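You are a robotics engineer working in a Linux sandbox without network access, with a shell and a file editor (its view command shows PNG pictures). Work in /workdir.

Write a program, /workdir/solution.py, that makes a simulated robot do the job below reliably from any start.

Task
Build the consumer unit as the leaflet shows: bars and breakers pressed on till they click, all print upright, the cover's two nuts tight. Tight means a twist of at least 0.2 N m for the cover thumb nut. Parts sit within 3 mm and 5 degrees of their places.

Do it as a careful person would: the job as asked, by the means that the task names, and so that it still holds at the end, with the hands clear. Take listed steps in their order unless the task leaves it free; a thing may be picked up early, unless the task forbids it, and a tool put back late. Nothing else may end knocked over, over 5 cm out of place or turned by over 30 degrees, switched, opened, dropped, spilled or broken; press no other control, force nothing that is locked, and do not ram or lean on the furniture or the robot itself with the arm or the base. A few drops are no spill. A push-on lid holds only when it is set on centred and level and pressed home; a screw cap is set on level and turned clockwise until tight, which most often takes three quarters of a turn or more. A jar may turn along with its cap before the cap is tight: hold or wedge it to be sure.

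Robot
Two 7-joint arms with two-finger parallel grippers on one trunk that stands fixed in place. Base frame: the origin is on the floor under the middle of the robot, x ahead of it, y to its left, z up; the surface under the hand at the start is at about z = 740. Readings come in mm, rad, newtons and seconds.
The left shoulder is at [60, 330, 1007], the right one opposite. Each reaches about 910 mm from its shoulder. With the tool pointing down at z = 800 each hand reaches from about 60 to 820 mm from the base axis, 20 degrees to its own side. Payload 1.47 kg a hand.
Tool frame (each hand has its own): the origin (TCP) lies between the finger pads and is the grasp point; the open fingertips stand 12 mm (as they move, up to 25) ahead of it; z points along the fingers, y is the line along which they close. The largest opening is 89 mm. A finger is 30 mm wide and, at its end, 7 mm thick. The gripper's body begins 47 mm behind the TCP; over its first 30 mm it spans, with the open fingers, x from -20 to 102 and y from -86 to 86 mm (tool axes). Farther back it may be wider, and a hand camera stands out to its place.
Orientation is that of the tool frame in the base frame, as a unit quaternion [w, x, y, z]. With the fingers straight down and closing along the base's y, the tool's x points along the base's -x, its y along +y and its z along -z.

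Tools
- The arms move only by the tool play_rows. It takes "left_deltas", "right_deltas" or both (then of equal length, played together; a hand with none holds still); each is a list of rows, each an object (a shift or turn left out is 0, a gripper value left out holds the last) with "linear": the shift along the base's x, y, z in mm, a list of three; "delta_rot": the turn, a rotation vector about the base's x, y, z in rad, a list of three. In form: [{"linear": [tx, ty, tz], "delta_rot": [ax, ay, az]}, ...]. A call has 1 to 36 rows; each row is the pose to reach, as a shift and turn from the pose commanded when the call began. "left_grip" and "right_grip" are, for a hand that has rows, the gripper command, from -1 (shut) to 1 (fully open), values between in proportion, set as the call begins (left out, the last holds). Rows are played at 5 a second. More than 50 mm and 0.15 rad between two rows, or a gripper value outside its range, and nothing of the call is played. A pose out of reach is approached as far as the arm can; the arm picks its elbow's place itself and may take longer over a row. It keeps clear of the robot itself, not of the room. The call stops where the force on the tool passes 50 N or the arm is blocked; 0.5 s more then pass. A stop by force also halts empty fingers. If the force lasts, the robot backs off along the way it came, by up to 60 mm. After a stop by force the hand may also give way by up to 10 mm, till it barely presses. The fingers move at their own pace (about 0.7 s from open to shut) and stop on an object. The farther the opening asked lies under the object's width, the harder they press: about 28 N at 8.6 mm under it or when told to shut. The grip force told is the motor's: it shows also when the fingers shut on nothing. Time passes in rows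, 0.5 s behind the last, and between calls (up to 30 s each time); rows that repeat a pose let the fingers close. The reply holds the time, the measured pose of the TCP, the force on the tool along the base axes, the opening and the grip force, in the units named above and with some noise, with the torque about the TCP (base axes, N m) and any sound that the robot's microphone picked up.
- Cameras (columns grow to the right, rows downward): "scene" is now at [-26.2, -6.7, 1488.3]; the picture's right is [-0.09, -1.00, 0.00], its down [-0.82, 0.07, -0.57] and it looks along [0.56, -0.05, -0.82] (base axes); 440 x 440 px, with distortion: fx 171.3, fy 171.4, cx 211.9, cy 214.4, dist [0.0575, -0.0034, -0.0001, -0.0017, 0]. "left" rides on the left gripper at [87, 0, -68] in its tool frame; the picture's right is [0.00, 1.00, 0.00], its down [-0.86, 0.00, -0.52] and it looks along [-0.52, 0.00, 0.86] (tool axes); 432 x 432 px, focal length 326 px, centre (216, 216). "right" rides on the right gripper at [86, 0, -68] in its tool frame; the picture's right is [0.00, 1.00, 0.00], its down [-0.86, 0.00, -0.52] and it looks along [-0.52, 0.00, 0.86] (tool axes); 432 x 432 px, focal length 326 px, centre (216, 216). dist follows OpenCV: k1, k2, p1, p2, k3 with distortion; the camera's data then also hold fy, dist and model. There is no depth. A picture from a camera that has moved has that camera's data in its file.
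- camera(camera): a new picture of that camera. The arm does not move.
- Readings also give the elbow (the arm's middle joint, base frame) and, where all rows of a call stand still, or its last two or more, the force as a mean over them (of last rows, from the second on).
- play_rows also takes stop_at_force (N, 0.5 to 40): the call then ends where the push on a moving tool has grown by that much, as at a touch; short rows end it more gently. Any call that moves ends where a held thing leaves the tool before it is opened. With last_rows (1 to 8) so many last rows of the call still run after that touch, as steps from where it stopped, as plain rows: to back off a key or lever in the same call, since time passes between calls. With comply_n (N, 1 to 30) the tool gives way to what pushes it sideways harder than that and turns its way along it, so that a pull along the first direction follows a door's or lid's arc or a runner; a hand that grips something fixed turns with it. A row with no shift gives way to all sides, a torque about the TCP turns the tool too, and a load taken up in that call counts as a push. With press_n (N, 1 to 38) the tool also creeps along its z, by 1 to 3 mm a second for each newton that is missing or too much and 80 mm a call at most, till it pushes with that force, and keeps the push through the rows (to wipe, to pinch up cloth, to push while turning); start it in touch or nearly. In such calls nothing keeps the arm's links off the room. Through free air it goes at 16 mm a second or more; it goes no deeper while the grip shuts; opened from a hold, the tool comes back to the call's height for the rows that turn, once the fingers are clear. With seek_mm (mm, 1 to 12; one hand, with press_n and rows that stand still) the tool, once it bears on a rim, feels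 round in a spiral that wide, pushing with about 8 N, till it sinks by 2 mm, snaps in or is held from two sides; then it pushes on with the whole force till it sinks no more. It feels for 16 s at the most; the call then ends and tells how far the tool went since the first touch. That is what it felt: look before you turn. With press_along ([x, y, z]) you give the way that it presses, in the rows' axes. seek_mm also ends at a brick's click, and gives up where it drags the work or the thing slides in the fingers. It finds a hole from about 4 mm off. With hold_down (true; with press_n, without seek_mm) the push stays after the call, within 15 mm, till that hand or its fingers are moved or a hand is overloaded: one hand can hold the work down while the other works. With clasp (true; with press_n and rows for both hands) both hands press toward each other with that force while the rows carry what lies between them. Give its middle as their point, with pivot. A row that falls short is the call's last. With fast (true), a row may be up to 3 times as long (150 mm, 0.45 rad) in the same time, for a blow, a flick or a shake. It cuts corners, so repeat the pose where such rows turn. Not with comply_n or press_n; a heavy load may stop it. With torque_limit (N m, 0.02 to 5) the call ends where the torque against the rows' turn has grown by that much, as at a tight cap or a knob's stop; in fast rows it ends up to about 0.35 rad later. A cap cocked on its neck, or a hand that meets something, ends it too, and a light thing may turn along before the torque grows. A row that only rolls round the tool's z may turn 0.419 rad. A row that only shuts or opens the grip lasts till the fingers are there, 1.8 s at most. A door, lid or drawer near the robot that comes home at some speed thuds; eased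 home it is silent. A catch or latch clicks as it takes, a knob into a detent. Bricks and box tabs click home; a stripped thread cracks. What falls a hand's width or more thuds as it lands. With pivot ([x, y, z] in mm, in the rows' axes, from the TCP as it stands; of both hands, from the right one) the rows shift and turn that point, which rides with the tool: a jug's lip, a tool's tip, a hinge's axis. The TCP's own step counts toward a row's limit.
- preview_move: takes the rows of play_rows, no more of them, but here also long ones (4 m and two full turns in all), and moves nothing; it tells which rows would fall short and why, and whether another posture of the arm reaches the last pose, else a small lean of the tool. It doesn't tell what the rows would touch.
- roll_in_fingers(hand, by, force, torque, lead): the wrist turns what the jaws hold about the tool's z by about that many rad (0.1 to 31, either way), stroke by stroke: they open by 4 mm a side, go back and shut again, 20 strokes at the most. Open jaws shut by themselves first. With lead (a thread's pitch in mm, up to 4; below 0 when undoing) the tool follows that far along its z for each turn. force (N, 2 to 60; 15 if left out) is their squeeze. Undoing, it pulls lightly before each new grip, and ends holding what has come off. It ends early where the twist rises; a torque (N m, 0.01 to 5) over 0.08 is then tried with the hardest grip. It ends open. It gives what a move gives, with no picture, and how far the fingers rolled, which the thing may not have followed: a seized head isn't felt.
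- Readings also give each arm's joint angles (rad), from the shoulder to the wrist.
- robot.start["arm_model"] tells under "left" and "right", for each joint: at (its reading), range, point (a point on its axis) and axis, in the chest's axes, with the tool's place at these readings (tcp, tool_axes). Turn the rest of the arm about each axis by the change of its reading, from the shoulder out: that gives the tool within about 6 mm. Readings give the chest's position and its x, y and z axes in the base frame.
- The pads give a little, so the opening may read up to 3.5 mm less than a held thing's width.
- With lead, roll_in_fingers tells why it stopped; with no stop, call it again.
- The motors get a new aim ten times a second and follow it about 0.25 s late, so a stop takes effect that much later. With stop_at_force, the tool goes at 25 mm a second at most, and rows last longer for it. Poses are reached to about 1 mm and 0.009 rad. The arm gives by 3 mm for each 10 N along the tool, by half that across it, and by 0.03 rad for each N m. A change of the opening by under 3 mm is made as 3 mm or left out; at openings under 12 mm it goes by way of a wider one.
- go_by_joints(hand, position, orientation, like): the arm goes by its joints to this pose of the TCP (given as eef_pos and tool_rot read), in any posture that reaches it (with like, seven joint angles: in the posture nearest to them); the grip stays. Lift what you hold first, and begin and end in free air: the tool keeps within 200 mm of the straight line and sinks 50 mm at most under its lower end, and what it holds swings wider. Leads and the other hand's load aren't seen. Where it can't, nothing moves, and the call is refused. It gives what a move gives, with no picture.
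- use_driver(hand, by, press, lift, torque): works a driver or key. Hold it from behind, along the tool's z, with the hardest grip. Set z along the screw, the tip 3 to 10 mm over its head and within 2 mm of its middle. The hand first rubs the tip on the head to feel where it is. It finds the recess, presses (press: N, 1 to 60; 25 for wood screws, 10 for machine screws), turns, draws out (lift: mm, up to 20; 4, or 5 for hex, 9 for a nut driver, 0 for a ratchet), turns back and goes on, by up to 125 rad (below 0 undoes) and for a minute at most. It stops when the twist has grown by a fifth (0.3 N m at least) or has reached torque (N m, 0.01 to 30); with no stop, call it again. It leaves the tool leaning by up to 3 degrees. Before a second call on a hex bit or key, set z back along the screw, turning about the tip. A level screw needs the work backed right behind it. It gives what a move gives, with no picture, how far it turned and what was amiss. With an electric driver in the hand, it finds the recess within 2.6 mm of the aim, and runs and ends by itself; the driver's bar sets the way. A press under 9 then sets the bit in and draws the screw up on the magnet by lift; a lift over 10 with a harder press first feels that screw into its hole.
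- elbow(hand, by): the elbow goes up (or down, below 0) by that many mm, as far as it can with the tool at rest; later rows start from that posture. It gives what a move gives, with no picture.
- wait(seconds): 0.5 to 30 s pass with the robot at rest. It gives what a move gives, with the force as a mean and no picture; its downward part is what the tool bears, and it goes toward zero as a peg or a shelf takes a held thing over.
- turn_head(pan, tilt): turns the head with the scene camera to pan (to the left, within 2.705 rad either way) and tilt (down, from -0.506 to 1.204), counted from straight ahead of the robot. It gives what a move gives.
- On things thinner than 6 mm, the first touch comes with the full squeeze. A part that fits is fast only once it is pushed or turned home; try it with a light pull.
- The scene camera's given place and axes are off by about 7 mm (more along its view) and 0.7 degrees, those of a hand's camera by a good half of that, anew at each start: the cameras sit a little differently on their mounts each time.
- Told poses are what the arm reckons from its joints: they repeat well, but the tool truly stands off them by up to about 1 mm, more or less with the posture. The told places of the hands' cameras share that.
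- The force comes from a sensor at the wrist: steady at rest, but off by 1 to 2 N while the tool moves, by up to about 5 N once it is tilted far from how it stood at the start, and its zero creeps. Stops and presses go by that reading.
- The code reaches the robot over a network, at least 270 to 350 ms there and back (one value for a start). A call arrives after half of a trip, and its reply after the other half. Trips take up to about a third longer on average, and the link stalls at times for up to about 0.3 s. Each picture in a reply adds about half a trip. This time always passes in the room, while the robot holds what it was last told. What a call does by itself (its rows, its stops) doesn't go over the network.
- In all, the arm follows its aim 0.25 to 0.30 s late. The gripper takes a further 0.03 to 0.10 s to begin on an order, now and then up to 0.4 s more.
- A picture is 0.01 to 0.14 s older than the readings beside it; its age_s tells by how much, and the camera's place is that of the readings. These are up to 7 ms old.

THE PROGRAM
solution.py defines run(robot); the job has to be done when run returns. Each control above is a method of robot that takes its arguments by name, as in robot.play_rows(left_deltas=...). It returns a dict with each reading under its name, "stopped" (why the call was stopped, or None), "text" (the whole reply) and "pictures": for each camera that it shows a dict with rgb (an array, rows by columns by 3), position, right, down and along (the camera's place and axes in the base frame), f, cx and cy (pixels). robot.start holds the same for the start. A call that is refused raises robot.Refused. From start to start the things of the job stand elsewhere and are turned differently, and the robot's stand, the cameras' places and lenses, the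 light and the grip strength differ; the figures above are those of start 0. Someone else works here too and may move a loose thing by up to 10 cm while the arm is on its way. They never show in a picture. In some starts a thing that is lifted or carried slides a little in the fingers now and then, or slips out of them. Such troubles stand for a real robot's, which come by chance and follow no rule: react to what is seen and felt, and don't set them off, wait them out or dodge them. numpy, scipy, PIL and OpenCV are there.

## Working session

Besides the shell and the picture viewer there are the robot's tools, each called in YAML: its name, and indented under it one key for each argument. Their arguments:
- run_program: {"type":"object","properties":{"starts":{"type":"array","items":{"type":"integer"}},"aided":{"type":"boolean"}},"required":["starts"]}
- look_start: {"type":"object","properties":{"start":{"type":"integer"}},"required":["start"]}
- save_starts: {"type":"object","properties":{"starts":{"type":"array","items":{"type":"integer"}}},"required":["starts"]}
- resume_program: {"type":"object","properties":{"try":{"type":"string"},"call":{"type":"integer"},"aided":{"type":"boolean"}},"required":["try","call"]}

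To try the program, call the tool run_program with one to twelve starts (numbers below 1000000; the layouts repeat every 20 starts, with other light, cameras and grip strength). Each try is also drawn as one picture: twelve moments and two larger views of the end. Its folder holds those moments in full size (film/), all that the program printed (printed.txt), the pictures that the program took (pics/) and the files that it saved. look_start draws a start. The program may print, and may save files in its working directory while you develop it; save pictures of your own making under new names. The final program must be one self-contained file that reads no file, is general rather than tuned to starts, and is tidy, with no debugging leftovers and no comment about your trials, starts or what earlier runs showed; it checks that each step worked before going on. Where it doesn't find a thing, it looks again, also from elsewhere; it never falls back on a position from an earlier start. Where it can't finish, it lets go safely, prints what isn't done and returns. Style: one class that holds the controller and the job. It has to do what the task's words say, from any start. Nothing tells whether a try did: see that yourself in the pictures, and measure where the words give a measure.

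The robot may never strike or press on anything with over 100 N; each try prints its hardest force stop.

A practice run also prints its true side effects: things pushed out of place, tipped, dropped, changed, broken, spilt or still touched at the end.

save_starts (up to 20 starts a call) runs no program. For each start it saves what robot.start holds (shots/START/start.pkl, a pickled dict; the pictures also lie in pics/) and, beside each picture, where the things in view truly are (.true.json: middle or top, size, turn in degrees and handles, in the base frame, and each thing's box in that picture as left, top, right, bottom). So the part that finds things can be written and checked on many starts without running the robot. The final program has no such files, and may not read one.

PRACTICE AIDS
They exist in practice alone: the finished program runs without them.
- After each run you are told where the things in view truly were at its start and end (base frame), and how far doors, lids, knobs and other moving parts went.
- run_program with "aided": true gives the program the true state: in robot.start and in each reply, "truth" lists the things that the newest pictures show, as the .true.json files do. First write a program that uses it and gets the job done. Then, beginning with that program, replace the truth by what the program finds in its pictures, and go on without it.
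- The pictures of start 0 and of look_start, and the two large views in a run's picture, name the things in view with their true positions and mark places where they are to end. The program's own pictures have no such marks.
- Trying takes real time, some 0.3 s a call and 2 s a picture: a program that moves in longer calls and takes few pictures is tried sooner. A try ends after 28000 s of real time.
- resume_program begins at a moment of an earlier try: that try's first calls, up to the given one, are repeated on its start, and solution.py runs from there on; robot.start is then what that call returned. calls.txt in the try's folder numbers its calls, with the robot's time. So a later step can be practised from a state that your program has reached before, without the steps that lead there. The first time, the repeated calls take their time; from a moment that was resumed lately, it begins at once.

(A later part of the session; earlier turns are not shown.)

```bash
cd /workdir && cat src/p3* src/p4*
```

```text
# ---------------------------------------------------------------- the robot and the job

TABLE = 740.0
CAMERA = frame(turn(Y, -0.543) @ turn(Z, np.pi / 2), (86.3, 0, -67.4))
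WORKSPACE = ((150, -780), (1150, 700))
SURVEYS = ((0, 0, 0.0), (-20, 60, 0.3), (-50, -70, 0.05), (30, 110, -0.15))   # shifts of the viewpoints, and lean
NO_BOXES = np.zeros((0, 4, 4))
STAND_OFF = 76.0      # from this far back, the camera looks straight at what is to be gripped
CARRY_HEIGHT = 92.0   # above the table, this clears everything but the leaflet
HAND_OVER_COST = 2.5
GIVE = 0.25           # mm that a hand gives way sideways for each newton
TIGHT = 0.26          # N m; what the nuts need, and a margin for the reading
STROKE = 1.36         # how far the fingers can turn a nut without meeting the modules

# How far a pose may be off, along and about three axes, when it is fitted to a picture.
ON_TABLE = (30, 30, 1e-3, 1e-5, 1e-5, 0.5)
NEAR_TABLE = (30, 30, 0.1, 1e-5, 1e-5, 0.5)
IN_HAND = (8, 0.03, 8, 0.001, 0.25, 0.001)
IN_SEAT = (2, 2, 5, 0.1, 0.1, 0.05)
IN_THE_AIR = (5, 5, 5, 0.1, 0.1, 0.1)
TUMBLED = (10, 10, 10, 0.3, 0.3, 0.3)
CLOSING_IN = (8, 5, 3, 2, 2)   # pixels within which edges are sought, round by round
GOOD_FIT, FAIR_FIT, POOR_FIT = 0.5, 0.3, 0.2


class Builder:
    """Drives both arms through the job. A step that fails raises RuntimeError."""

    def __init__(self, robot):
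        self.robot, self.state = robot, robot.start
        self.arms = {hand: self.read_arm(robot.start, hand) for hand in HANDS}
        self.shapes = {
            "single": module_shape(17.6), "double": module_shape(35.6), "terminal": terminal_shape(),
            "busbar": busbar_shape(), "nut": nut_shape(), "cover": cover_shape(),
            "base": base_shape(), "leaflet": leaflet_shape()}
        self.table = TABLE
        self.mount = {hand: CAMERA for hand in HANDS}       # each camera's pose on its gripper
        self.gains = {hand: np.ones(3) for hand in HANDS}   # each camera's white balance
        self.poses = {}     # the things that rest on the table
        self.held = {}      # hand -> name, pose in the tool's frame, grasp
        self.lost = {}      # where things were before they went missing
        self.placed = {}    # the part that is in its place but not yet fast -> its pose in the base's frame
        self.done = []
        self.missed = []   # grasps that have failed on the present part
        self.calibrated = False
        self.spots = []     # places where the table has been seen to carry something
        self.surveys = itertools.cycle(SURVEYS)
        self.clicked = False
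        self.random = np.random.default_rng(0)

    # ------------------------------------------------------------ the arms' model

    @staticmethod
    def read_arm(start, hand):
        model = start["arm_model"][hand]
        chest = frame(np.transpose(start["chest axes"]), start["chest position"])
        axes, points = unit(rotate(chest[:3, :3], model["axis"])), place(chest, model["point"])
        wrist_end = points[6] + axes[6] * dot(points[5] - points[6], axes[6])
        links = {2: beam(points[1], points[3], 70, 60, axes[3], 50),
                 3: beam(points[3], points[4], 70, 55, axes[3], 45),
                 5: beam(points[5], wrist_end, 70, 50, axes[5], 45)}
        return SimpleNamespace(
            at=np.array(model["at"]), limits=np.array(model["range"]), axes=axes, points=points, links=links,
            tool=chest @ frame(squared(np.transpose(model["tool_axes"])), model["tcp"]))

    def joint_motion(self, hand, joint, change):
        return spin(self.arms[hand].axes[joint], change, self.arms[hand].points[joint])

    def forward(self, hand, postures):
        """The tool's pose and the links' boxes at joint angles."""
        arm, motion, links = self.arms[hand], np.eye(4), []
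        for joint in range(7):
            motion = motion @ self.joint_motion(hand, joint, postures[..., joint] - arm.at[joint])
            if joint in arm.links:
                links.append(motion @ arm.links[joint])
        return motion @ arm.tool, np.stack(links, -3)

    def postures(self, hand, tools):
        """The joint angles that reach each tool pose, for many angles of the last joint."""
        arm = self.arms[hand]
        w, shoulder, elbow, wrist = arm.axes, arm.points[0], arm.points[3], arm.points[4]
        upper, fore = elbow - shoulder, wrist - elbow
        d7 = np.linspace(*arm.limits[6], 64) - arm.at[6]
        motion = (tools @ inverse(arm.tool))[:, None] @ self.joint_motion(hand, 6, -d7)
        v = rotate(motion[..., :3, :3].swapaxes(-1, -2), shoulder - motion[..., :3, 3]) - wrist
        d4 = angles_for(upper, w[3], fore, (dot(v, v) - upper @ upper - fore @ fore) / 2)
        d4 = d4[int(upper @ np.cross(w[3], fore) > 0)]
        u = place(self.joint_motion(hand, 3, -d4), shoulder) - wrist
        d6 = angles_for(w[4], w[5], v, dot(w[4], u))
        d5 = angle_about(w[4], rotate(turn(w[5], d6), v), u)
        rest = motion[..., :3, :3] @ (turn(w[3], d4) @ turn(w[4], d5) @ turn(w[5], d6)).swapaxes(-1, -2)
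        third = rotate(rest, w[2])
        d2 = angles_for(w[0], w[1], w[2], dot(w[0], third))
        d1 = angle_about(w[0], rotate(turn(w[1], d2), w[2]), third)
        second = rotate(turn(w[1], -d2), rotate(turn(w[0], -d1), rotate(rest, w[1])))
        changes = np.stack(np.broadcast_arrays(d1, d2, angle_about(w[2], w[1], second), d4, d5, d6, d7), -1)
        middle = arm.limits.mean(1)
        angles = (arm.at + changes - middle + np.pi) % (2 * np.pi) - np.pi + middle
        return np.moveaxis(angles, 2, 0).reshape(len(tools), -1, 7)

    def strain(self, hand, postures):
        """A posture's cost: near its limits, stretched out or with the elbow swung aside."""
        limits = self.arms[hand].limits
        margin = np.minimum(postures - limits[:, 0], limits[:, 1] - postures)
        cost = (10 * (np.maximum(0.5 - margin, 0) ** 2).sum(-1) + 8 * np.maximum(0.95 - postures[..., 3], 0) ** 2
                + 0.5 * postures[..., 2] ** 2 + 0.2 * postures[..., 4] ** 2)
        return np.where(margin.min(-1) > 0.15, cost, np.inf)

    def reach(self, hand, tools, hovers=None):
        """The cost of reaching each tool pose straight from its hover, and the posture there."""
        costs, chosen, now = [np.zeros(0)], [np.zeros((0, 7))], self.joints(hand)
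        obstacles = self.obstacles()
        for first in range(0, len(tools), 40):
            postures = self.postures(hand, tools[first:first + 40])
            cost = self.strain(hand, postures) + 0.03 * np.nan_to_num((postures - now) ** 2).sum(-1)
            best = np.arange(len(cost)), cost.argmin(1)
            cost, posture = cost[best], np.nan_to_num(postures[best])
            cost[clearance(self.forward(hand, posture)[1], obstacles, 12) < 10] = np.inf
            if hovers is not None:
                postures = self.postures(hand, hovers[first:first + 40])
                change = np.nan_to_num((postures - posture[:, None]) ** 2).sum(-1)
                extra = np.where(change < 1.5, 0.3 * self.strain(hand, postures) + change, np.inf)
                best = best[0], extra.argmin(1)
                cost, posture = cost + extra[best], np.nan_to_num(postures[best])
            costs.append(cost)
            chosen.append(posture)
        return np.concatenate(costs), np.concatenate(chosen)

    # ------------------------------------------------------------ what is where

    def tool(self, hand):
        quaternion = np.roll(self.state[hand + "_tool_rot"], -1)
        return frame(Rotation.from_quat(quaternion).as_matrix(), self.state[hand + "_eef_pos"])

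    def joints(self, hand):
        return np.array(self.state[hand + "_joint angles"], float)

    def width(self, hand):
        return self.state[hand + "_width"]

    def force(self, hand):
        return np.array(self.state.get(hand + "_mean force") or self.state[hand + "_force"], float)

    def shape(self, name):
        return self.shapes[KINDS[name].shape]

    def hand_boxes(self, hand):
        """The gripper and what it holds, in the tool's frame."""
        boxes = gripper_boxes(self.width(hand))
        if hand not in self.held:
            return boxes
        return np.concatenate([boxes, self.held[hand].pose @ self.shape(self.held[hand].name).boxes])

    def arm_boxes(self, hand, postures):
        tools, links = self.forward(hand, postures)
        return np.concatenate([tools[..., None, :, :] @ self.hand_boxes(hand), links], -3)

    def solids(self, *without):
        """The boxes of the things at rest."""
        poses = dict(self.poses)
        if "base" in poses:
            poses.update({name: poses["base"] @ seat for name, seat in self.placed.items()})
        return np.concatenate([NO_BOXES] + [pose @ self.shape(name).boxes
                                            for name, pose in poses.items() if name not in without])

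    def obstacles(self, *without):
        """The table and the things on it; for what is not found yet, all the room it could take."""
        boxes = [box(-200, 1500, -1200, 1200, self.table - 100, self.table + STUD_TOP * bool(self.lost))]
        if "leaflet" in self.poses:
            boxes.append(self.poses["leaflet"] @ beam((0, -95, 1), (0, 93, 264), 216, 7, overhang=6))
        else:
            boxes.append(box(600, 1500, -1200, 1200, self.table, self.table + 270))
        return np.concatenate([boxes, self.solids(*without)])

    # ------------------------------------------------------------ moving

    def command(self, control, **arguments):
        """Calls one of the robot's controls and tells why it was stopped, if it was."""
        self.state = getattr(self.robot, control)(**arguments)
        self.clicked |= any(line.startswith("heard") and ("snap" in line or "click" in line)
                            for line in self.state["text"].splitlines())
        self.check_grips()
        return self.state["stopped"]

    def nudge(self, hand, way, swing=(0, 0, 0), step=30.0, roll=0.12, delay=0, hold=0, **options):
        """Shifts and turns the tool along a straight line, with still rows before and after."""
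        way, swing = np.asarray(way, float), np.asarray(swing, float)
        count = int(np.clip(np.ceil(max(length(way) / step, length(swing) / roll)), 1, 36 - delay - hold))
        rows = [{"linear": (share * way).tolist(), "delta_rot": (share * swing).tolist()}
                for share in np.clip(np.arange(1 - delay, count + hold + 1) / count, 0, 1)]
        return self.command("play_rows", **{hand + "_deltas": rows}, **options)

    def glide(self, hand, goal, gain=1.0, **options):
        now = self.tool(hand)
        way, swing = goal[:3, 3] - now[:3, 3], turn_vector(goal[:3, :3] @ now[:3, :3].T)
        return self.nudge(hand, gain * way, gain * swing, **options)

    def settle(self, hand, goal, point=(0, 0, 0), within=0.35):
        """Corrects the tool's pose till a point that rides with it is at its goal."""
        for _ in range(5):
            distance, angle = apart(self.tool(hand), goal, point)
            if distance < within and angle < 0.02 * within:
                break
            self.glide(hand, goal, 1.0 if distance > 2 else 0.8, step=10, hold=1)
        if apart(self.tool(hand), goal, point)[0] > 2.5:
            raise RuntimeError("the hand does not get to its place")

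    @staticmethod
    def grip(hand, opening):
        return {hand + "_grip": float(np.clip(2 * opening / FULL_OPENING - 1, -1, 1))}

    def open_to(self, hand, opening):
        self.nudge(hand, (0, 0, 0), **self.grip(hand, opening))

    def check_grips(self):
        """Raises if a part has left the fingers, and notes where to look for it."""
        for hand, held in list(self.held.items()):
            if self.width(hand) < 3:
                self.lost[held.name] = self.tool(hand)[:3, 3]
                del self.held[hand]
                raise RuntimeError("it slipped out of the fingers")

    def route(self, hand, goal):
        """Postures by way of which the arm gets to a goal clear of everything."""
        start, limits = self.joints(hand), self.arms[hand].limits
        obstacles = np.concatenate([self.obstacles(), self.arm_boxes(OTHER[hand], self.joints(OTHER[hand]))])

        def room(postures):
            return clearance(self.arm_boxes(hand, postures), obstacles, 20)

        def clear(a, b):
            path = np.linspace(a, b, int(abs(b - a).max() / 0.05) + 3)
            allowed = np.minimum(ends[0] + 40 * length(path - start), ends[1] + 40 * length(path - goal))
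            return (room(path) > np.minimum(allowed, 18) - 2).all()

        ends = room(np.array([start, goal]))
        if ends[1] < 1:
            raise RuntimeError("there is no room for the arm")
        if clear(start, goal):
            return [goal]
        detours = self.random.normal((0, -0.2, 0, 0, 0, 0, 0), (0.25, 0.2, 0.1, 0.25, 0.1, 0.3, 0.1), (90, 7))
        vias = start + self.random.choice((0, 0.5, 1), (90, 1)) * (goal - start) + detours
        vias = np.clip(vias[np.argsort(length(detours))], limits[:, 0] + 0.2, limits[:, 1] - 0.2)
        leaving, arriving = [], []
        for via in vias[room(vias) > 18]:
            out, back = clear(start, via), clear(via, goal)
            if out and back:
                return [via, goal]
            leaving += [via] * int(out)
            arriving += [via] * int(back)
        for a, b in itertools.product(leaving[:8], arriving[:8]):
            if clear(a, b):
                return [a, b, goal]
        raise RuntimeError("there is no clear way for the arm")

    def swing(self, hand, goal, tool=None, splits=3):
        """Goes straight in joint space, in legs along which the tool stays near a straight line."""
        path = np.linspace(self.joints(hand), goal, 9)
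        tools = self.forward(hand, path)[0]
        tool, points = tools[-1] if tool is None else tool, tools[:, :3, 3]
        straight = (length(points - np.linspace(points[0], points[-1], 9)).max() < 150
                    and points[:, 2].min() > points[[0, -1], 2].min() - 35)
        if straight or not splits:
            try:
                stopped = self.command(
                    "go_by_joints", hand=hand, position=tool[:3, 3].tolist(), like=goal.tolist(),
                    orientation=np.roll(Rotation.from_matrix(tool[:3, :3]).as_quat(), 1).tolist())
                if stopped:
                    raise RuntimeError(f"the arm was stopped: {stopped}")
                return
            except self.robot.Refused:
                if not splits:
                    raise
        self.swing(hand, path[4], None, splits - 1)
        self.swing(hand, goal, tool, splits - 1)

    def travel(self, hand, posture, tool=None, make_way=True):
        """Takes an arm through free air to a posture, after the other one has made way."""
        other = OTHER[hand]
        path = self.arm_boxes(hand, np.linspace(self.joints(hand), posture, 8))
        if make_way and clearance(path, self.arm_boxes(other, self.joints(other)), 70).min() < 70:
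< truncated lines 283-298 >
...0))
        if apart(self.tool(hand), tool)[0] > 20:
            self.go_to(hand, tool, make_way=False)

    # ------------------------------------------------------------ seeing

    def shoot(self, hand):
        """A picture with the tool's pose and the parts of the robot that may block the view."""
        self.command("wait", seconds=0.5)
        picture = self.robot.camera(camera=hand)["pictures"][hand]
        rgb, f, other = np.asarray(picture["rgb"], np.uint8), picture["f"], OTHER[hand]
        blockers = [self.tool(hand) @ gripper_boxes(self.width(hand))[:8],
                    self.tool(other) @ gripper_boxes(self.width(other)), self.forward(other, self.joints(other))[1]]
        return SimpleNamespace(
            hand=hand, rgb=rgb.astype("f4"), tool=self.tool(hand), blockers=np.concatenate(blockers),
            lens=np.array([[f, 0, picture["cx"] - 0.5], [0, f, picture["cy"] - 0.5], [0, 0, 1]]),
            level=max(np.percentile(rgb.max(-1), 90), 1.0))

    def camera(self, shot):
        return shot.tool @ self.mount[shot.hand]

    def project(self, shot, points):
        """The pixels of points, and their depths."""
        camera = self.camera(shot)
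        rays = (points - camera[:3, 3]) @ camera[:3, :3] @ shot.lens.T
        return rays[..., :2] / np.maximum(rays[..., 2:], 1), rays[..., 2]

    def in_sight(self, shot, points, solids):
        """Which points lie in the picture with neither the solids nor the robot before them."""
        pixels, depth = self.project(shot, points)
        seen = (depth > 20) & (pixels > 4).all(1) & (pixels < shot.rgb.shape[0] - 5).all(1)
        eye = self.camera(shot)[:3, 3]
        seen[seen] = ~hidden(points[seen], eye, solids)
        seen[seen] = ~hidden(points[seen], eye, shot.blockers, skin=-1.8)
        return seen

    @staticmethod
    def sample(shot, pixels):
        pixels = np.asarray(pixels, np.float32)
        flat = pixels.reshape(len(pixels), -1, 2)
        colours = cv2.remap(shot.rgb, flat, None, cv2.INTER_LINEAR, borderMode=cv2.BORDER_REPLICATE)
        return colours.reshape(pixels.shape[:-1] + (3,))

    def balanced(self, shot, colours):
        """Colours without the camera's cast, on a scale where the picture's bright parts are 1."""
        return colours * (self.gains[shot.hand] / shot.level).astype("f4")

    @staticmethod
    def likeness(colours, material):
        """How well balanced colours match a material, from 0 to 1."""
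        low, high = np.float32(COLOURS[material]).T
        hsv = cv2.cvtColor(colours.reshape(1, -1, 3), cv2.COLOR_RGB2HSV)[0]
        off = hsv - (low + high) / 2
        off[:, 0] = ((off[:, 0] + 180) % 360 - 180) * (hsv[:, 1] > 0.14)
        off = np.maximum(abs(off) - (high - low) / 2, 0) / np.float32((0.3 * (high - low)[0], 0.07, 0.07))
        return np.exp(-0.5 * dot(off, off)).reshape(colours.shape[:-1])

    def find_edges(self, shot, points, ways, reach):
        """For points on model edges, the picture's nearest strong edge within a reach in pixels.

        Gives the edges' normals in the picture, the offsets along them and the contrasts.
        """
        pixels = self.project(shot, points)[0]
        along = unit(self.project(shot, points + 0.1 * ways)[0] - pixels)
        normals = along[:, ::-1] * (1, -1)
        steps = np.arange(-reach - 1, reach + 1.01, 0.5)
        across = pixels[:, None] + normals[:, None] * steps[:, None]
        profile = sum(self.sample(shot, across + k * along[:, None]) for k in (-1.2, 0, 1.2)) / 3
        slope = length(profile[:, 2:] - profile[:, :-2])
        before, at, after = slope[:, :-2], slope[:, 1:-1], slope[:, 2:]
        steps = steps[2:-2]
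        merit = np.sqrt(at) * (at >= before) * (at >= after) * np.exp(-0.5 * (steps / reach) ** 2)
        best = np.arange(len(points)), merit.argmax(1)
        bend = np.minimum(before[best] - 2 * at[best] + after[best], -1e-6)
        offsets = steps[best[1]] + 0.25 * np.clip((before[best] - after[best]) / bend, -1, 1)
        contrast = (merit[best] > 0) * at[best] / (profile.mean((1, 2)) + 0.25 * shot.level)
        return normals, offsets, contrast

    def edge_equations(self, shot, points, ways, reach):
        """Robustly weighted edge offsets, and their change per mm that each point moves."""
        normals, offsets, contrast = self.find_edges(shot, points, ways, reach)
        pixels = self.project(shot, points)[0]
        rates = np.stack([dot(self.project(shot, points + 0.01 * axis)[0] - pixels, normals) / 0.01
                          for axis in (X, Y, Z)], 1)
        weights = np.clip((contrast - 0.03) / 0.09, 0, 1)
        return rates, offsets, weights

    @staticmethod
    def solve(rows, offsets, weights, reach, prior, drift):
        """One robust least-squares step, drawn back by the prior against the drift so far."""
        step = np.zeros(rows.shape[1])
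        for scale in (reach, reach / 2.5, reach / 5):
            trust = weights / (1 + ((offsets - rows @ step) / scale) ** 2) ** 2
            normal = (rows.T * trust) @ rows + np.diag(prior)
            step = np.linalg.solve(normal, (rows.T * trust) @ offsets - prior * drift)
        return step

    @staticmethod
    def motion_rows(rates, points, axes, pivot):
        """The offsets' change with a shift along, and a turn about, axes through a pivot."""
        return np.hstack([rates @ axes, np.cross(points - pivot, rates) @ axes])

    @staticmethod
    def nudged(pose, step, axes, pivot):
        angle = axes @ step[3:]
        return shift(axes @ step[:3]) @ spin(unit(angle), length(angle), pivot) @ pose

    def fit(self, shape, pose, shots, others, slack=ON_TABLE, axes=np.eye(3), reaches=(5, 3, 2)):
        """Moves a shape till its edges lie on those in the pictures.

        `slack` tells how far it may be off along and about the axes; `others` may hide it.
        """
        drift, seen = np.zeros(6), None
        for reach in reaches:
            points, ways = place(pose, shape.edges), rotate(pose[:3, :3], shape.edge_ways)
            if seen is None or reach == reaches[-1]:
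                solids = np.concatenate([pose @ shape.boxes, others])
                seen = [self.in_sight(shot, points, solids) for shot in shots]
            found = [(points[s],) + self.edge_equations(shot, points[s], ways[s], reach)
                     for shot, s in zip(shots, seen) if s.any()]
            if not found:
                break
            points, rates, offsets, weights = map(np.concatenate, zip(*found))
            pivot = place(pose, shape.centre)
            step = self.solve(self.motion_rows(rates, points, axes, pivot), offsets, weights,
                              reach, np.asarray(slack) ** -2.0, drift)
            pose, drift = self.nudged(pose, step, axes, pivot), drift + step
        return pose

    def judge(self, shape, pose, shots, others, paints):
        """How well the pictures bear out a shape at a pose.

        Gives the share of it in view, the share of its edges found and, for each paint,
        how well its colours match.
        """
        solids = np.concatenate([pose @ shape.boxes, others])
        points, ways = place(pose, shape.edges), rotate(pose[:3, :3], shape.edge_ways)
        faces, normals = place(pose, shape.faces), rotate(pose[:3, :3], shape.normals)
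        hits, colours, materials, share = [], [], [], 0.0
        for shot in shots:
            eye = self.camera(shot)[:3, 3]
            seen = self.in_sight(shot, points, solids)
            if seen.sum() < 8:
                continue
            share = max(share, seen.sum() / (~hidden(points, eye, pose @ shape.boxes)).sum())
            _, offsets, contrast = self.find_edges(shot, points[seen], ways[seen], 2)
            hits.append(np.clip((contrast - 0.03) / 0.05, 0, 1) * np.exp(-0.5 * (offsets / 0.9) ** 2))
            seen = dot(unit(eye - faces), normals) > 0.35
            seen[seen] = self.in_sight(shot, faces[seen], solids)
            if seen.any():
                colours.append(self.balanced(shot, self.sample(shot, self.project(shot, faces[seen])[0])))
                materials.append(shape.materials[seen])
        if not colours:
            return 0.0, 0.0, dict.fromkeys(paints, 0.0)
        colours, materials = np.concatenate(colours), np.concatenate(materials)
        match = {}
        for paint in paints:
            fits = [self.likeness(colours[materials == m], paint if m == "paint" else m).mean()
                    for m in np.unique(materials)]
            match[paint] = np.exp(np.log(np.maximum(fits, 0.01)).mean())
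            if paint and "paint" not in materials:
                match[paint] *= 0.5
        return share, np.concatenate(hits).mean(), match

    def overhead(self, shots, weights, area, height, cell):
        """The pictures laid onto a level plane: their colours, and their edges by doubled angle."""
        plane = np.array([[cell, 0, area[0, 0]], [0, cell, area[0, 1]], [0, 0, height], [0, 0, 1]])
        size = tuple(int(n) + 1 for n in (area[1] - area[0]) / cell)
        colours, edges = np.zeros(size[::-1] + (3,), "f4"), np.zeros(size[::-1] + (2,), "f4")
        total = np.full(size[::-1] + (1,), 1e-6, "f4")
        for shot, weight in zip(shots, weights):
            camera = self.camera(shot)
            warp = dict(M=shot.lens @ inverse(camera)[:3] @ plane, dsize=size,
                        flags=cv2.INTER_LINEAR | cv2.WARP_INVERSE_MAP)
            blur = 0.35 * cell * shot.lens[0, 0] / abs(camera[2, 3] - height)
            view = cv2.warpPerspective(self.balanced(shot, cv2.GaussianBlur(shot.rgb, None, blur)), **warp)
            weight = cv2.erode(cv2.warpPerspective(weight, **warp), None)[..., None]
            logs = cv2.log(view + 0.2)
            gx, gy = cv2.Sobel(logs, -1, 1, 0, scale=1 / 8), cv2.Sobel(logs, -1, 0, 1, scale=1 / 8)
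            add = np.ones((1, 3), "f4")
            xx, xy, yy = (cv2.transform(product, add) for product in (gx * gx, gx * gy, gy * gy))
            edges += weight * np.dstack([xx - yy, 2 * xy]) / (xx + yy + 0.006)[..., None]
            colours += weight * view
            total += weight
        return colours / total, cv2.GaussianBlur(edges / total, None, 0.7)

    def view_weights(self, shot, solids):
        """Favours the pixels that look straight down, and leaves out the fingers and some solids."""
        camera, size = self.camera(shot), shot.rgb.shape[0]
        columns, rows = np.meshgrid(*[np.linspace(0, size - 1, 24)] * 2)
        rays = unit(np.dstack([columns, rows, np.ones_like(rows)]) @ inverse(shot.lens).T @ camera[:3, :3].T)
        weights = cv2.resize(np.clip(-rays[..., 2], 0, 1).astype("f4") ** 8, (size, size))
        corners = np.array(list(itertools.product((-1, 1), repeat=3)))
        for solid in np.concatenate([shot.blockers[:8], solids]):
            pixels, depths = self.project(shot, place(solid, corners))
            if depths.min() > 5:
                cv2.fillConvexPoly(weights, cv2.convexHull(pixels.astype(np.int32)), 0)
        return weights

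    def lying(self, shape, rest, position=(0, 0), yaw=0.0, ground=0.0):
        """The pose of a shape that rests on the table with its centre over a position."""
        pose = frame(turn(Z, yaw) @ rest)
        pose[:2, 3] = position - place(pose, shape.centre)[:2]
        pose[2, 3] = self.table + ground - lowest(pose @ shape.boxes)
        return pose

    def template(self, shape, rest):
        """The edges and the faces that a resting shape shows from above, about its centre."""
        def some(mask, count):
            own = np.flatnonzero(mask)
            return own[np.linspace(0, len(own) - 1, min(len(own), count)).astype(int)]

        pose = self.lying(shape, rest)
        solids, sky = pose @ shape.boxes, np.array([0, 0, 1e5])
        points, ways = place(pose, shape.edges), rotate(rest, shape.edge_ways)
        level = (abs(ways[:, 2]) < 0.7) & (points[:, 2] < self.table + 100)
        if shape.box_edges:
            level &= ~hidden(points + 0.1 * Z, sky, solids, skin=-0.01)
        level = some(level, min(90, int(20 + 0.7 * shape.radius)))
        faces = place(pose, shape.faces)
        top = (rotate(rest, shape.normals)[:, 2] > 0.3) & (faces[:, 2] < self.table + 100)
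        top &= ~hidden(faces, sky, solids)
        spots = [[(faces[i], m) for i in some(top & (shape.materials == m), 14)]
                 for m in np.unique(shape.materials[top])]
        return points[level], np.arctan2(ways[level, 1], ways[level, 0]), sum(spots, [])

    def propose(self, shape, rest, paints, views, area, count, grounds=(0,)):
        """The likeliest poses of a resting shape with their scores, by sliding its template over overhead views."""
        cell = 3.0 if shape.radius < 100 else 6.0
        points, angles, spots = self.template(shape, rest)
        reach = int(max([length(points[:, :2]).max()] + [length(p[:2]) for p, _ in spots]) / cell) + 2

        @functools.cache
        def response(level, key):
            colours, edges = views(self.table + level, cell)
            if isinstance(key, str):
                match = np.max([self.likeness(colours, m) for m in (paints if key == "paint" else [key])], 0)
            else:
                match = -edges @ np.float32([np.cos(key * np.pi / 6), np.sin(key * np.pi / 6)])
            return np.pad((100 * match).astype(np.int16), reach)

        def mean(places, keys, yaw):
            cells = np.round((places @ turn(Z, yaw).T - self.table * Z) / (cell, cell, 6)).astype(int).tolist()
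            totals = np.zeros((len(grounds),) + views(self.table, cell)[1].shape[:2], np.int16)
            for (total, ground), ((i, j, k), key) in itertools.product(zip(totals, grounds), zip(cells, keys)):
                total += response(6 * k + ground, key)[j + reach:, i + reach:][:total.shape[0], :total.shape[1]]
            return np.maximum(totals, 0) * np.float32(0.01 / max(len(keys), 1))

        best, best_yaw = -1, 0
        low, high = shape.yaws if rest[2, 2] == 1 else (-np.pi, np.pi)
        for yaw in np.arange(low, high + 1e-6, np.pi / (reach + 8)):
            bins = (np.round((angles + yaw) * 12 / np.pi).astype(int) % 12).tolist()
            score = mean(points, bins, yaw) * mean(np.reshape([p for p, _ in spots], (-1, 3)), [m for _, m in spots], yaw)
            best_yaw = np.where(score > best, np.float32(yaw), best_yaw)
            best = np.maximum(best, score)
        found = []
        for ground, scores, yaws in zip(grounds, best, best_yaw):
            rows, columns = np.nonzero((scores == cv2.dilate(scores, np.ones((9, 9), np.uint8))) & (scores > 0.04))
            order = np.argsort(-scores[rows, columns])[:count]
            found += [(scores[j, i], self.lying(shape, rest, area[0] + cell * np.array([i, j]), yaws[j, i], ground))
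                      for j, i in zip(rows[order], columns[order])]
        return found
```

```bash
cd /workdir && sed -n 278,301p src/p3*; cat src/p5*
```

```text
    def travel(self, hand, posture, tool=None, make_way=True):
        """Takes an arm through free air to a posture, after the other one has made way."""
        other = OTHER[hand]
        path = self.arm_boxes(hand, np.linspace(self.joints(hand), posture, 8))
        if make_way and clearance(path, self.arm_boxes(other, self.joints(other)), 70).min() < 70:
            self.park(other)
        *vias, goal = self.route(hand, posture)
        for via in vias:
            self.swing(hand, via)
        self.swing(hand, goal, tool)

    def go_to(self, hand, tool, onward=None, make_way=True):
        """Travels to a tool pose, in a posture from which the arm can glide on to another."""
        cost, posture = self.reach(hand, tool[None]) if onward is None else self.reach(hand, onward[None], tool[None])
        if not np.isfinite(cost[0]):
            raise RuntimeError("a pose is out of reach")
        self.travel(hand, posture[0], tool, make_way)

    def park(self, hand):
        side = 1 if hand == "left" else -1
        tool = frame(turn(Z, 0.5 * side) @ turn(X, np.pi), (360, 470 * side, self.table + 300))
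        if apart(self.tool(hand), tool)[0] > 20:
            self.go_to(hand, tool, make_way=False)


    # ------------------------------------------------------------ finding things

    @staticmethod
    def view(eye, target, heading):
        """The tool pose at which the camera looks at a target with the picture's top toward a heading."""
        along = unit(target - eye)
        right = unit(np.cross(along, heading))
        return frame(np.stack(np.broadcast_arrays(right, np.cross(along, right), along), -1), eye) @ inverse(CAMERA)

    def survey(self):
        """Pictures of the whole table from above, each time from other viewpoints."""
        shots, (dx, dy, lean) = [], next(self.surveys)
        for hand, inner, outer in (("left", 100, 400), ("right", -200, -500)):
            if hand not in self.held:
                self.open_to(hand, FULL_OPENING)
            for x, y in ((400, inner), (700, inner), (700, outer), (400, outer)):
                eye = np.array([x + dx, y + dy, self.table + 420])
                with contextlib.suppress(RuntimeError, self.robot.Refused):
                    self.go_to(hand, self.view(eye, eye + (lean, 0, -1), X))
                    shots.append(self.shoot(hand))
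        return shots

    def look_at(self, hand, target, distance, count, leans=(0.25, 0.55)):
        """Pictures of a place from viewpoints that differ as much as the arm allows."""
        compass = turn(Z, np.arange(8) * np.pi / 4)
        eyes = target + distance * (compass[:, None] @ turn(Y, leans) @ Z).reshape(-1, 1, 3)
        tools = self.view(eyes, target, compass @ X).reshape(-1, 4, 4)
        cost, postures = self.reach(hand, tools)
        cost[clearance(tools[:, None] @ self.hand_boxes(hand), self.obstacles(), 30) < 25] = np.inf
        shots = []
        while len(shots) < count and np.isfinite(cost).any():
            best = (cost + 0.05 * ((postures - self.joints(hand)) ** 2).sum(1)).argmin()
            with contextlib.suppress(RuntimeError, self.robot.Refused):
                self.travel(hand, postures[best], tools[best])
                shots.append(self.shoot(hand))
                cost += 2 * (tools[:, :3, :3] * tools[best, :3, :3]).sum((1, 2)) + 8 * tools[:, :3, 2] @ tools[best, :3, 2]
            cost[best] = np.inf
        return shots

    def calibrate(self, shots):
        """Finds where the cameras sit, and the table's height, from views of the base and the open fingers."""
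        def equations(shot, points, ways, reach, of_base):
            camera = self.camera(shot)
            rates, offsets, weights = self.edge_equations(shot, points, ways, reach)
            rows = np.zeros((len(rates), 3, 6))
            rows[:, 0] = of_base * self.motion_rows(rates, points, np.eye(3), pose[:3, 3])
            rows[:, 1 + HANDS.index(shot.hand)] = -self.motion_rows(rates, points, camera[:3, :3], camera[:3, 3])
            return rows.reshape(-1, 18), offsets, weights * (1 if of_base else 20)

        shape, drift, blends = self.shapes["base"], np.zeros(18), []
        for hand in HANDS:
            own = [shot for shot in shots if shot.hand == hand]
            blends.append(SimpleNamespace(hand=hand, tool=np.eye(4), lens=own[0].lens, level=1.0,
                                          rgb=sum(shot.rgb / np.float32(shot.level) for shot in own) / len(own)))
        prior = np.array((30, 30, 1, 1e-5, 1e-5, 0.5) + 2 * (3, 3, 5, 0.01, 0.01, 0.01)) ** -2.0
        for turn_number, reach in enumerate((10, 10, 8, 6, 4, 9, 5, 3, 2, 2)):
            pose, solids = self.poses["base"], self.solids()
            points, ways = place(pose, shape.edges), rotate(pose[:3, :3], shape.edge_ways)
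            found = [equations(shot, points[seen], ways[seen], reach, True)
                     for shot in shots if (seen := self.in_sight(shot, points, solids)).any()]
            if turn_number >= 5:
                found += [equations(blend, *finger_outline(self.width(blend.hand)), reach, False) for blend in blends]
            step = self.solve(*map(np.concatenate, zip(*found)), reach, prior, drift)
            drift += step
            self.poses["base"] = self.nudged(pose, step[:6], np.eye(3), pose[:3, 3])
            for hand, own in zip(HANDS, step[6:].reshape(2, 6)):
                self.mount[hand] = self.mount[hand] @ self.nudged(np.eye(4), own, np.eye(3), np.zeros(3))
        self.table = self.poses["base"][2, 3]

    def balance(self, shots):
        """Takes each camera's colour cast from the whitest things that it shows."""
        for hand in {shot.hand for shot in shots}:
            colours = np.concatenate([shot.rgb[::4, ::4].reshape(-1, 3) for shot in shots if shot.hand == hand]) + 1
            colours = colours[(colours.max(1) < 250) & (colours.min(1) > 80)]
            pale = colours[colours[:, 2] / colours[:, 0] > np.percentile(colours[:, 2] / colours[:, 0], 85)]
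            self.gains[hand] = np.median(pale.mean(1, keepdims=True) / pale, 0)

    def sighting(self, names, pose, shots, slack, reaches):
        """A guessed pose after fitting, with a score for each of some things of one shape."""
        shape, others = self.shape(names[0]), self.solids()
        pose = self.fit(shape, pose, shots, others, slack, reaches=reaches)
        share, edges, match = self.judge(shape, pose, shots, others, {KINDS[name].paint for name in names})
        scores = {name: min(1, 2 * share) * edges * match[KINDS[name].paint] for name in names}
        return SimpleNamespace(pose=pose, boxes=pose @ shape.boxes, scores=scores)

    def sightings(self, names, shots, views, area):
        """The poses in which things of one shape seem to rest on the table."""
        shape, paints = self.shape(names[0]), {KINDS[name].paint for name in names}
        guesses = [pose for rest in shape.rests
                   for _, pose in self.propose(shape, rest, paints, views, area, 5 + len(names))]
        if shape.box_edges and shape.twins == 1:
            guesses += [pose @ spin(Z, np.pi) for pose in guesses if pose[2, 2] > 0.9]
        reaches = (8, 5, 3, 2) if shape.radius > 100 else (4, 3, 2)
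        return [self.sighting(names, pose, shots, ON_TABLE, reaches) for pose in guesses]

    def note(self, name, pose):
        self.poses[name] = pose
        self.lost.pop(name, None)
        if self.on_table(name):
            self.spots.append(place(pose, self.shape(name).centre)[:2])

    def detect(self, names, shots, area, least=FAIR_FIT):
        """Finds things that rest on the table, the large ones first, and notes their poses."""
        area = np.array(area, float)
        for keys in (["base"], ["leaflet"], ["cover"], ["busbar", "terminal", "double", "single", "nut"]):
            weights, found = [self.view_weights(shot, self.solids()) for shot in shots], []
            views = functools.cache(functools.partial(self.overhead, shots, weights, area))
            for key in keys:
                wanted = [name for name in names if KINDS[name].shape == key]
                if wanted:
                    found += self.sightings(wanted, shots, views, area)
            taken, distinct = self.solids(), []
            for seen in sorted(found, key=lambda seen: -max(seen.scores.values())):
                if max(seen.scores.values()) > POOR_FIT and clearance(seen.boxes, taken) > -2.5:
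                    taken = np.concatenate([taken, seen.boxes])
                    distinct.append(seen)
            scores = np.array([[seen.scores.get(name, 0) for seen in distinct] for name in names])
            for i, j in zip(*linear_sum_assignment(scores, maximize=True)):
                if scores[i, j] > least:
                    self.note(names[i], distinct[j].pose)

    def detect_tumbled(self, name, shots, area):
        """Finds a part that has come to rest anyhow, also on or in other things."""
        shape, area, ground = self.shape(name), np.array(area, float), box(0, 1500, -1200, 1200, 0, self.table)
        weights, solids = [self.view_weights(shot, NO_BOXES) for shot in shots], np.vstack([self.solids(), [ground]])
        views = functools.cache(functools.partial(self.overhead, shots, weights, area))
        guesses = [guess for rest in ANYHOW if shape.radius < 100 or rest[2, 2] > 0.85
                   for guess in self.propose(shape, rest, [KINDS[name].paint], views, area, 3, (0, 12, 24, 42, 60))]
        guesses = [pose for _, pose in sorted(guesses, key=lambda guess: -guess[0])
                   if -8 < clearance(pose @ shape.boxes, solids) < 8]
        found = [self.sighting([name], pose, shots, TUMBLED, (8,) + CLOSING_IN) for pose in guesses[:80]]
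        found = [seen for seen in found if -3.5 < clearance(seen.boxes, solids) < 4]
        best = max(found, key=lambda seen: seen.scores[name], default=None)
        log("    tumbled", len(guesses), sorted([round(s.scores[name], 2) for s in found])[::-1][:8], best and pose6(best.pose))
        if best and best.scores[name] > 0.4:
            self.note(name, best.pose)

    def explore(self):
        """Finds the base and the leaflet, calibrates the cameras on the base and finds the parts."""
        self.poses, self.table, self.mount = {}, TABLE, dict.fromkeys(HANDS, CAMERA)
        shots = self.survey()
        self.balance(shots)
        self.detect(["base", "leaflet"], shots, WORKSPACE)
        if "base" not in self.poses:
            raise RuntimeError("the base is not found")
        close = [shot for hand in HANDS[::-1] for shot in self.look_at(hand, place(self.poses["base"], 20 * Z), 270, 4)]
        self.calibrate(shots + close)
        fits = [self.judge(self.shapes["base"], self.poses["base"], [shot], NO_BOXES, []) for shot in shots + close]
        log("    calibration fits", [(round(float(f[0]), 2), round(float(f[1]), 2)) for f in fits if f[0] > 0.3])
        if min(edges for share, edges, _ in fits if share > 0.5) < 0.35:
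            raise RuntimeError("the views of the base do not agree")
        self.calibrated = True
        self.poses.pop("leaflet", None)
        self.lost = {name: None for name in KINDS if name != "base"}
        self.detect(list(self.lost), shots, WORKSPACE)

    def look_for(self, name, point):
        """Looks for a thing round about a point: on the table, in its place, or lying anyhow."""
        target = np.array([point[0], point[1], self.table])
        hand = min((hand for hand in HANDS if hand not in self.held),
                   key=lambda hand: abs(length(self.arms[hand].points[0] - target) - 450))
        self.open_to(hand, FULL_OPENING)
        shots = self.look_at(hand, target, 340, 3, leans=(0.1, 0.35))
        if not shots:
            return
        self.review(shots, list(self.poses))
        for other in list(self.lost):
            if self.lost[other] is not None and length(self.lost[other][:2] - target[:2]) < 150 or other == name:
                self.detect([other], shots, (target[:2] - 250, target[:2] + 250), GOOD_FIT)
        if name in self.lost and name in PARTS and "base" in self.poses:
            seats = [seat for seat in self.seats(name)[:2] if self.stands(name, seat, shots, GOOD_FIT)]
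            if seats and name == self.next_part():
                self.placed = {name: seats[0]}
                del self.lost[name]
            else:
                self.detect_tumbled(name, shots, (target[:2] - 190, target[:2] + 190))

    def search(self):
        """Looks for the lost things where they were, then all over the table, then in and on the base and the cover."""
        name = self.next_part()
        for _ in range(4):
            seen_at = [(other, point) for other, point in self.lost.items() if point is not None]
            if seen_at:
                self.look_for(*seen_at[0])
                if seen_at[0][0] in self.lost:
                    self.lost[seen_at[0][0]] = None
        for _ in range(2):
            if self.lost:
                shots = self.survey()
                self.review(shots, list(self.poses))
                self.detect(list(self.lost), shots, WORKSPACE)
        for holder in ("base", "cover"):
            if name in self.lost and holder in self.poses:
                self.look_for(name, self.poses[holder][:3, 3])
        if name in self.lost:
            self.detect_tumbled(name, shots, WORKSPACE)
        missing, self.lost = [other for other in ("base", name) if other in self.lost], {}
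        if missing:
            raise RuntimeError(f"the {missing[0]} is not found")

    def others(self, name):
        """The boxes of all things but one, at rest or in a hand."""
        return np.concatenate([self.solids(name)] + [self.tool(hand) @ held.pose @ self.shape(held.name).boxes
                                                     for hand, held in self.held.items() if held.name != name])

    def measure(self, name, guesses, shots, slack):
        """Fits a thing to pictures from several guesses.

        Gives the best pose, its score and the share of the thing that is in view.
        """
        shape, paint, others, fits = self.shape(name), KINDS[name].paint, self.others(name), []
        for guess in guesses:
            pose = self.fit(shape, guess, shots, others, slack, reaches=CLOSING_IN)
            share, edges, match = self.judge(shape, pose, shots, others, [paint])
            fits.append((pose, edges * (1 if name == "base" else np.sqrt(match[paint])), share))
        return max(fits, key=lambda fit: fit[1])

    def on_table(self, name):
        pose, shape = self.poses[name], self.shape(name)
        level = any(pose[2, :3] @ rest[2] > 0.9999 for rest in shape.rests)
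        return level and lowest(pose @ shape.boxes) < self.table + 1.5

    def slack(self, name):
        return NEAR_TABLE if self.on_table(name) else IN_SEAT

    def review(self, shots, names, wanted=None):
        """Refits the things that pictures show well, and a wanted one anyway; what is gone counts as lost."""
        for name in names:
            old, shape = self.poses[name], self.shape(name)
            guess = shift((self.table - lowest(old @ shape.boxes)) * Z) @ old if self.on_table(name) else old
            pose, score, share = self.measure(name, [guess], shots, self.slack(name))
            if name != wanted and (name == "leaflet" or share < (0.6 if shape.radius < 100 else 0.3)):
                continue
            if score < FAIR_FIT:
                self.lost[name] = self.poses.pop(name)[:3, 3]
            elif share > 0.3 or apart(pose, old)[0] > 3:
                self.poses[name] = pose

    def recheck(self, shot, wanted):
        """Refits a thing and its neighbours to a close picture, and raises if one of them is gone."""
        centre = self.poses[wanted][:3, 3]
        self.review([shot], [name for name, pose in self.poses.items()
                             if length(pose[:3, 3] - centre) < self.shape(name).radius + 90], wanted)
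        if self.lost:
            raise RuntimeError(f"the {next(iter(self.lost))} is no longer where it was")

    def stands(self, name, seat, shots, least):
        """Whether pictures show a part upright in its place, be it fast there or not."""
        seat, centre = self.poses["base"] @ seat, self.shape(name).centre
        pose, score, _ = self.measure(name, [seat], shots, IN_SEAT)
        off = place(pose, centre) - place(seat, centre)
        return score > least and length(off[:2]) < 4 and off[2] < (11 if name in BARS + MODULES else 5)

    def traced(self, shape, pose, shot):
        """A shape with only the edges that a picture shows well, moved to just where it shows them."""
        points, ways = place(pose, shape.edges), rotate(pose[:3, :3], shape.edge_ways)
        rates, offsets, weights = self.edge_equations(shot, points, ways, 2)
        keep = (weights > 0.6) & self.in_sight(shot, points, pose @ shape.boxes)
        points = points + rates * (offsets / np.maximum(dot(rates, rates), 1e-6))[:, None]
        points += 1.5 * unit(self.camera(shot)[:3, 3] - points)
        return SimpleNamespace(**{**vars(shape), "edges": place(inverse(pose), points[keep]),
                                  "edge_ways": shape.edge_ways[keep]})

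    def slid_poses(self, hand):
        """Poses that the part in a hand may have slid to, turning between the pads."""
        held = self.held[hand]
        contact = place(held.pose, held.grasp.contacts[0])
        return np.array([self.tool(hand) @ shift((x, 0, z)) @ spin(Y, angle, contact) @ held.pose
                         for angle in (0, 0.12, -0.12, 0.25, -0.25) for x in (0, 4, -4, 8, -8) for z in (0, 4, -4, 8)])

    def track(self, hand):
        """Looks whether the part has slid in the fingers, and notes how it lies now; gives the picture."""
        shot = self.shoot(hand)
        held = self.held[hand]
        steady, others = shot.tool @ held.pose, self.others(held.name)

        def merit(pose):
            moved = length(place(pose, held.shape.edges) - place(steady, held.shape.edges)).max()
            return self.judge(held.shape, pose, [shot], others, [])[1] - min(0.06 * np.sqrt(moved), 0.2)

        best = steady
        if merit(steady) < 0.85:
            best = max([steady] + [self.fit(held.shape, guess, [shot], others, IN_HAND, shot.tool[:3, :3], CLOSING_IN)
                                   for guess in self.slid_poses(hand)], key=merit)
        if merit(best) < FAIR_FIT or abs(self.width(hand) - held.grasp.widths[0] + 1) > 3:
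            held.doubts += 1
            raise RuntimeError("it cannot be made out in the fingers")
        held.pose = inverse(shot.tool) @ best
        return shot
```

```bash
cd /workdir && cat src/p6*
```

```text
    # ------------------------------------------------------------ choosing grasps

    def grasps(self, name):
        shape = self.shape(name)
        shape.grasps = shape.grasps or make_grasps(shape)
        return shape.grasps

    def held_grasp(self, hand):
        """The grasp in which a hand really has its part."""
        held = self.held[hand]
        return SimpleNamespace(**{**vars(held.grasp), "tools": inverse(held.pose)[None]})

    def seats(self, name):
        """The poses, in the base's frame, in which a part fits its place."""
        twins = self.shape(name).twins
        return frame(turn(Z, np.arange(twins) * 2 * np.pi / twins), KINDS[name].seat)

    @staticmethod
    def over_seat(name, tools):
        return shift(max(CARRY_HEIGHT - KINDS[name].seat[2], 45) * Z) @ tools

    @staticmethod
    def stood_off(tools):
        return tools @ shift(-STAND_OFF * Z)

    @staticmethod
    def finger_room(tools, widths, gap, obstacles, cap=5.0):
        """How far the gripper stays from obstacles, both gripping and opened by a gap a side."""
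        room = np.zeros(len(tools))
        for width in np.unique(widths):
            boxes = np.concatenate([gripper_boxes(width)[:2], gripper_boxes(min(width + 2 * gap, FULL_OPENING))])
            room[widths == width] = clearance(tools[widths == width, None] @ boxes, obstacles, cap)
        return room

    def hold_costs(self, name, grasps, pose, seating=False):
        """What speaks against each grasp on a thing at a pose: a leaning tool and want of room."""
        tools = pose @ grasps.tools
        lean = 1 + tools[:, 2, 2]
        cost = np.where(lean < 0.55, grasps.costs + (14 if seating else 3) * lean, np.inf)
        if seating:
            off_centre = dot(grasps.contacts, np.cross(grasps.tools[:, :3, 1], Z))
            cost += (off_centre / 8) ** 2
        usable = np.isfinite(cost)
        room = self.finger_room(tools[usable], grasps.widths[usable], 2.5, self.obstacles(name))
        needed = 0.8 if len(tools) > 1 else -0.5
        cost[usable] += np.where(room > needed, ((5 - room) / 4) ** 2, np.inf)
        return cost

    def with_reach(self, hand, grasps, pose, cost, hover):
        """Keeps the best grasp of each group and adds what it costs a hand to get there."""
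        order = np.argsort(cost)[:np.isfinite(cost).sum()]
        leaders = order[np.unique(grasps.groups[order], return_index=True)[1]]
        tools, total = pose @ grasps.tools[leaders], np.full(len(cost), np.inf)
        total[leaders] = cost[leaders] + self.reach(hand, tools, hover(tools))[0]
        return total

    def seat_costs(self, hand, name, grasps, before=0.0):
        """For each of a part's seats and each grasp, what it costs a hand to put the part there."""
        costs = []
        for seat in self.poses["base"] @ self.seats(name):
            cost = before + self.hold_costs(name, grasps, seat, seating=True)
            costs.append(self.with_reach(hand, grasps, seat, cost, functools.partial(self.over_seat, name)))
        return np.array(costs)

    def plan_meeting(self, name, grips):
        """The cost of, and a pose for, a thing in the air that both hands hold at given tool poses."""
        left, right = (place(grips[hand], -200 * Z) for hand in HANDS)
        middle = (grips["left"][:3, 3] + grips["right"][:3, 3]) / 2
        across = unit(left - right)
        ahead = unit(np.cross(across, left + right - 2 * middle) + 1e-6)
        own = frame(squared(np.stack([ahead, across, np.cross(ahead, across)], 1)), middle)
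        attitudes = [turn(Z, yaw) @ turn(X, roll) @ turn(Y, pitch)
                     for yaw, roll, pitch in itertools.product((-0.5, 0, 0.5), (-0.35, 0, 0.35), (0, -0.5))]
        spots = np.array(list(itertools.product((380, 480), (-100, 30, 160), [self.table + 170])))
        poses = (frame(np.array(attitudes)[:, None], spots) @ inverse(own)).reshape(-1, 4, 4)
        beside_base = abs(place(inverse(self.poses["base"]), place(poses, middle))[:, :2]) - (118, 100)
        cost = 0.02 * np.clip(70 - beside_base.max(1), 0, 100)
        obstacles, arms = self.obstacles(name), {}
        for hand in HANDS:
            tools = poses @ grips[hand]
            cost[clearance(tools[:, None] @ gripper_boxes(FULL_OPENING), obstacles, 25) < 25] = np.inf
            extra, postures = self.reach(hand, tools, self.stood_off(tools))
            cost, arms[hand] = cost + 0.5 * extra, self.forward(hand, postures)[1]
        for best in np.argsort(cost)[:10]:
            if np.isfinite(cost[best]) and clearance(arms["left"][best], arms["right"][best]) > 15:
                return cost[best], poses[best]
        return np.inf, None

    def plan_hand_over(self, giver, name, grasps, costs):
        """The best way to pass a part on for seating: cost, the giver's grasp, the taker's, the part's pose."""
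        taker, finals, pairs = OTHER[giver], self.grasps(name), []
        firsts = np.argsort(costs)[:min(np.isfinite(costs).sum(), 60)]
        seating = self.seat_costs(taker, name, finals).min(0) if len(firsts) else np.zeros(0)
        for final in np.argsort(seating)[:min(np.isfinite(seating).sum(), 10)]:
            boxes = gripper_boxes(min(finals.widths[final] + 12, FULL_OPENING))
            boxes = np.concatenate([finals.tools[final] @ shift(-back * Z) @ boxes for back in (0, 35)])
            room = np.minimum(*(self.finger_room(grasps.tools[firsts] @ shift(-back * Z), grasps.widths[firsts],
                                                 5, boxes, 15) for back in (0, 35)))
            total = costs[firsts] + seating[final] + np.where(room > 3, ((15 - room) / 10) ** 2, np.inf)
            pairs += [(total[k], firsts[k], final) for k in np.argsort(total)[:2] if np.isfinite(total[k])]
        best = np.inf, None, None, None
        for cost, first, final in sorted(pairs)[:8]:
            if cost + HAND_OVER_COST + 0.3 < best[0]:
                extra, pose = self.plan_meeting(name, {giver: grasps.tools[first], taker: finals.tools[final]})
                if cost + HAND_OVER_COST + extra < best[0]:
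                    best = cost + HAND_OVER_COST + extra, first, subset(finals, final), pose
        return best

    def plan_pick(self, name):
        """The hand and the grasp with which to pick a part up, or None if there is none.

        It goes to its place in that grasp, or after a hand-over, or else to a handier spot.
        """
        grasps, pose, plans = self.grasps(name), self.poses[name], []
        picking = self.hold_costs(name, grasps, pose)
        for missed in self.missed:
            picking += 3 * (length((grasps.tools - missed)[:, :3] @ (0, 0, 40, 1)) < 15)
        for hand in HANDS:
            alone = self.with_reach(hand, grasps, pose, picking, self.stood_off)
            if np.isfinite(alone.min()):
                plans.append((alone.min() + 50, hand, alone.argmin()))
                for cost in self.seat_costs(hand, name, grasps, picking):
                    cost = self.with_reach(hand, grasps, pose, cost, self.stood_off)
                    plans.append((cost.min(), hand, cost.argmin()))
                if name in BARS + MODULES and min(plans)[0] > alone.min() + HAND_OVER_COST + 1:
                    cost, first = self.plan_hand_over(hand, name, grasps, alone)[:2]
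                    plans.append((cost, hand, first or 0))
        if not plans:
            return None
        _, hand, index = min(plans)
        return hand, subset(grasps, index)

    def plan_drag(self, name):
        """A hand, its pose with the shut fingers on top of a part, and a way to draw the part to more room."""
        pose, shape, obstacles = self.poses[name], self.shape(name), self.obstacles(name)
        centre, fingers = place(pose, shape.centre), gripper_boxes(0)
        tools = frame(turn(Z, np.arange(12) * np.pi / 6) @ turn(X, np.pi), centre + np.arange(120.0)[:, None, None] * Z)
        touching = (clearance(tools[..., None, :, :] @ fingers, pose @ shape.boxes) < 0).sum(0)
        tools, plans = tools[np.minimum(touching, 119), np.arange(12)], []
        reach = {hand: self.reach(hand, tools, self.stood_off(tools))[0] for hand in HANDS}
        for way in np.concatenate([span * turn(Z, np.arange(8) * np.pi / 4) @ X for span in (15, 35)]):
            room = np.min([clearance(shift(share * way) @ tools[:, None] @ fingers, obstacles) for share in (0, 0.5, 1)], 0)
            blocked = -clearance(shift(way + 3 * Z) @ pose @ shape.boxes, obstacles, 0)
            cost = (min(self.hold_costs(name, self.grasps(name), shift(way) @ pose).min(), 8) + blocked
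                    + max(330 - centre[0] - way[0], 0) / 20 + self.random.random())
            for hand in HANDS:
                total = np.where(room > 1, cost + reach[hand] + 3 / np.maximum(room, 1), np.inf)
                plans.append((total.min(), hand, tools[total.argmin()], way))
        cost, *plan = min(plans, key=lambda plan: plan[0])
        if not np.isfinite(cost):
            raise RuntimeError("no hand can get at it")
        return plan

    def plan_put_down(self, hand):
        """A pose on bare table for what a hand holds, as handy for both hands as can be."""
        held, spots = self.held[hand], np.array(self.spots)
        shape, grasp = self.shape(held.name), self.held_grasp(hand)
        spots = np.unique(np.round((spots[:, None] + spots).reshape(-1, 2) / 60), axis=0) * 30
        rests = np.array([self.lying(shape, rest, yaw=yaw) for rest in shape.rests for yaw in np.arange(8) * np.pi / 4])
        fingers = (rests @ grasp.tools)[:, None] @ gripper_boxes(min(grasp.widths[0] + 8, FULL_OPENING))
        drops = np.maximum(self.table - lowest(fingers), 0)
        usable = ((rests @ grasp.tools)[:, 2, 2] < -0.45) & (drops < 20)
        rests, drops = (shift(drops[:, None] * Z) @ rests)[usable], np.tile(drops[usable], len(spots))
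        poses = (shift(np.pad(spots, ((0, 0), (0, 1))))[:, None] @ rests).reshape(-1, 4, 4)
        tools, centres = poses @ grasp.tools, place(poses, shape.centre)
        room = clearance(poses[:, None] @ shape.boxes, self.solids(), 40)
        farthest = np.max([length(centres - self.arms[h].points[0]) for h in HANDS], 0)
        cost = np.where(room > 8, (40 - room) / 10 + abs(farthest - 620) / 50 + 3 * (poses[:, 2, 2] < 0.5)
                        + drops / 2 + 3 * tools[:, 2, 2] + np.maximum(380 - centres[:, 0], 0) / 30, np.inf)
        best = np.argsort(cost)[:min(np.isfinite(cost).sum(), 400)]
        best = best[self.finger_room(tools[best], grasp.widths.repeat(len(best)), 4, self.obstacles()) > -0.5]
        cost = cost[best] + self.reach(hand, tools[best], shift(CARRY_HEIGHT * Z) @ tools[best])[0]
        if not np.isfinite(cost).any():
            raise RuntimeError("there is no place to put it down")
        return poses[best[cost.argmin()]]
```

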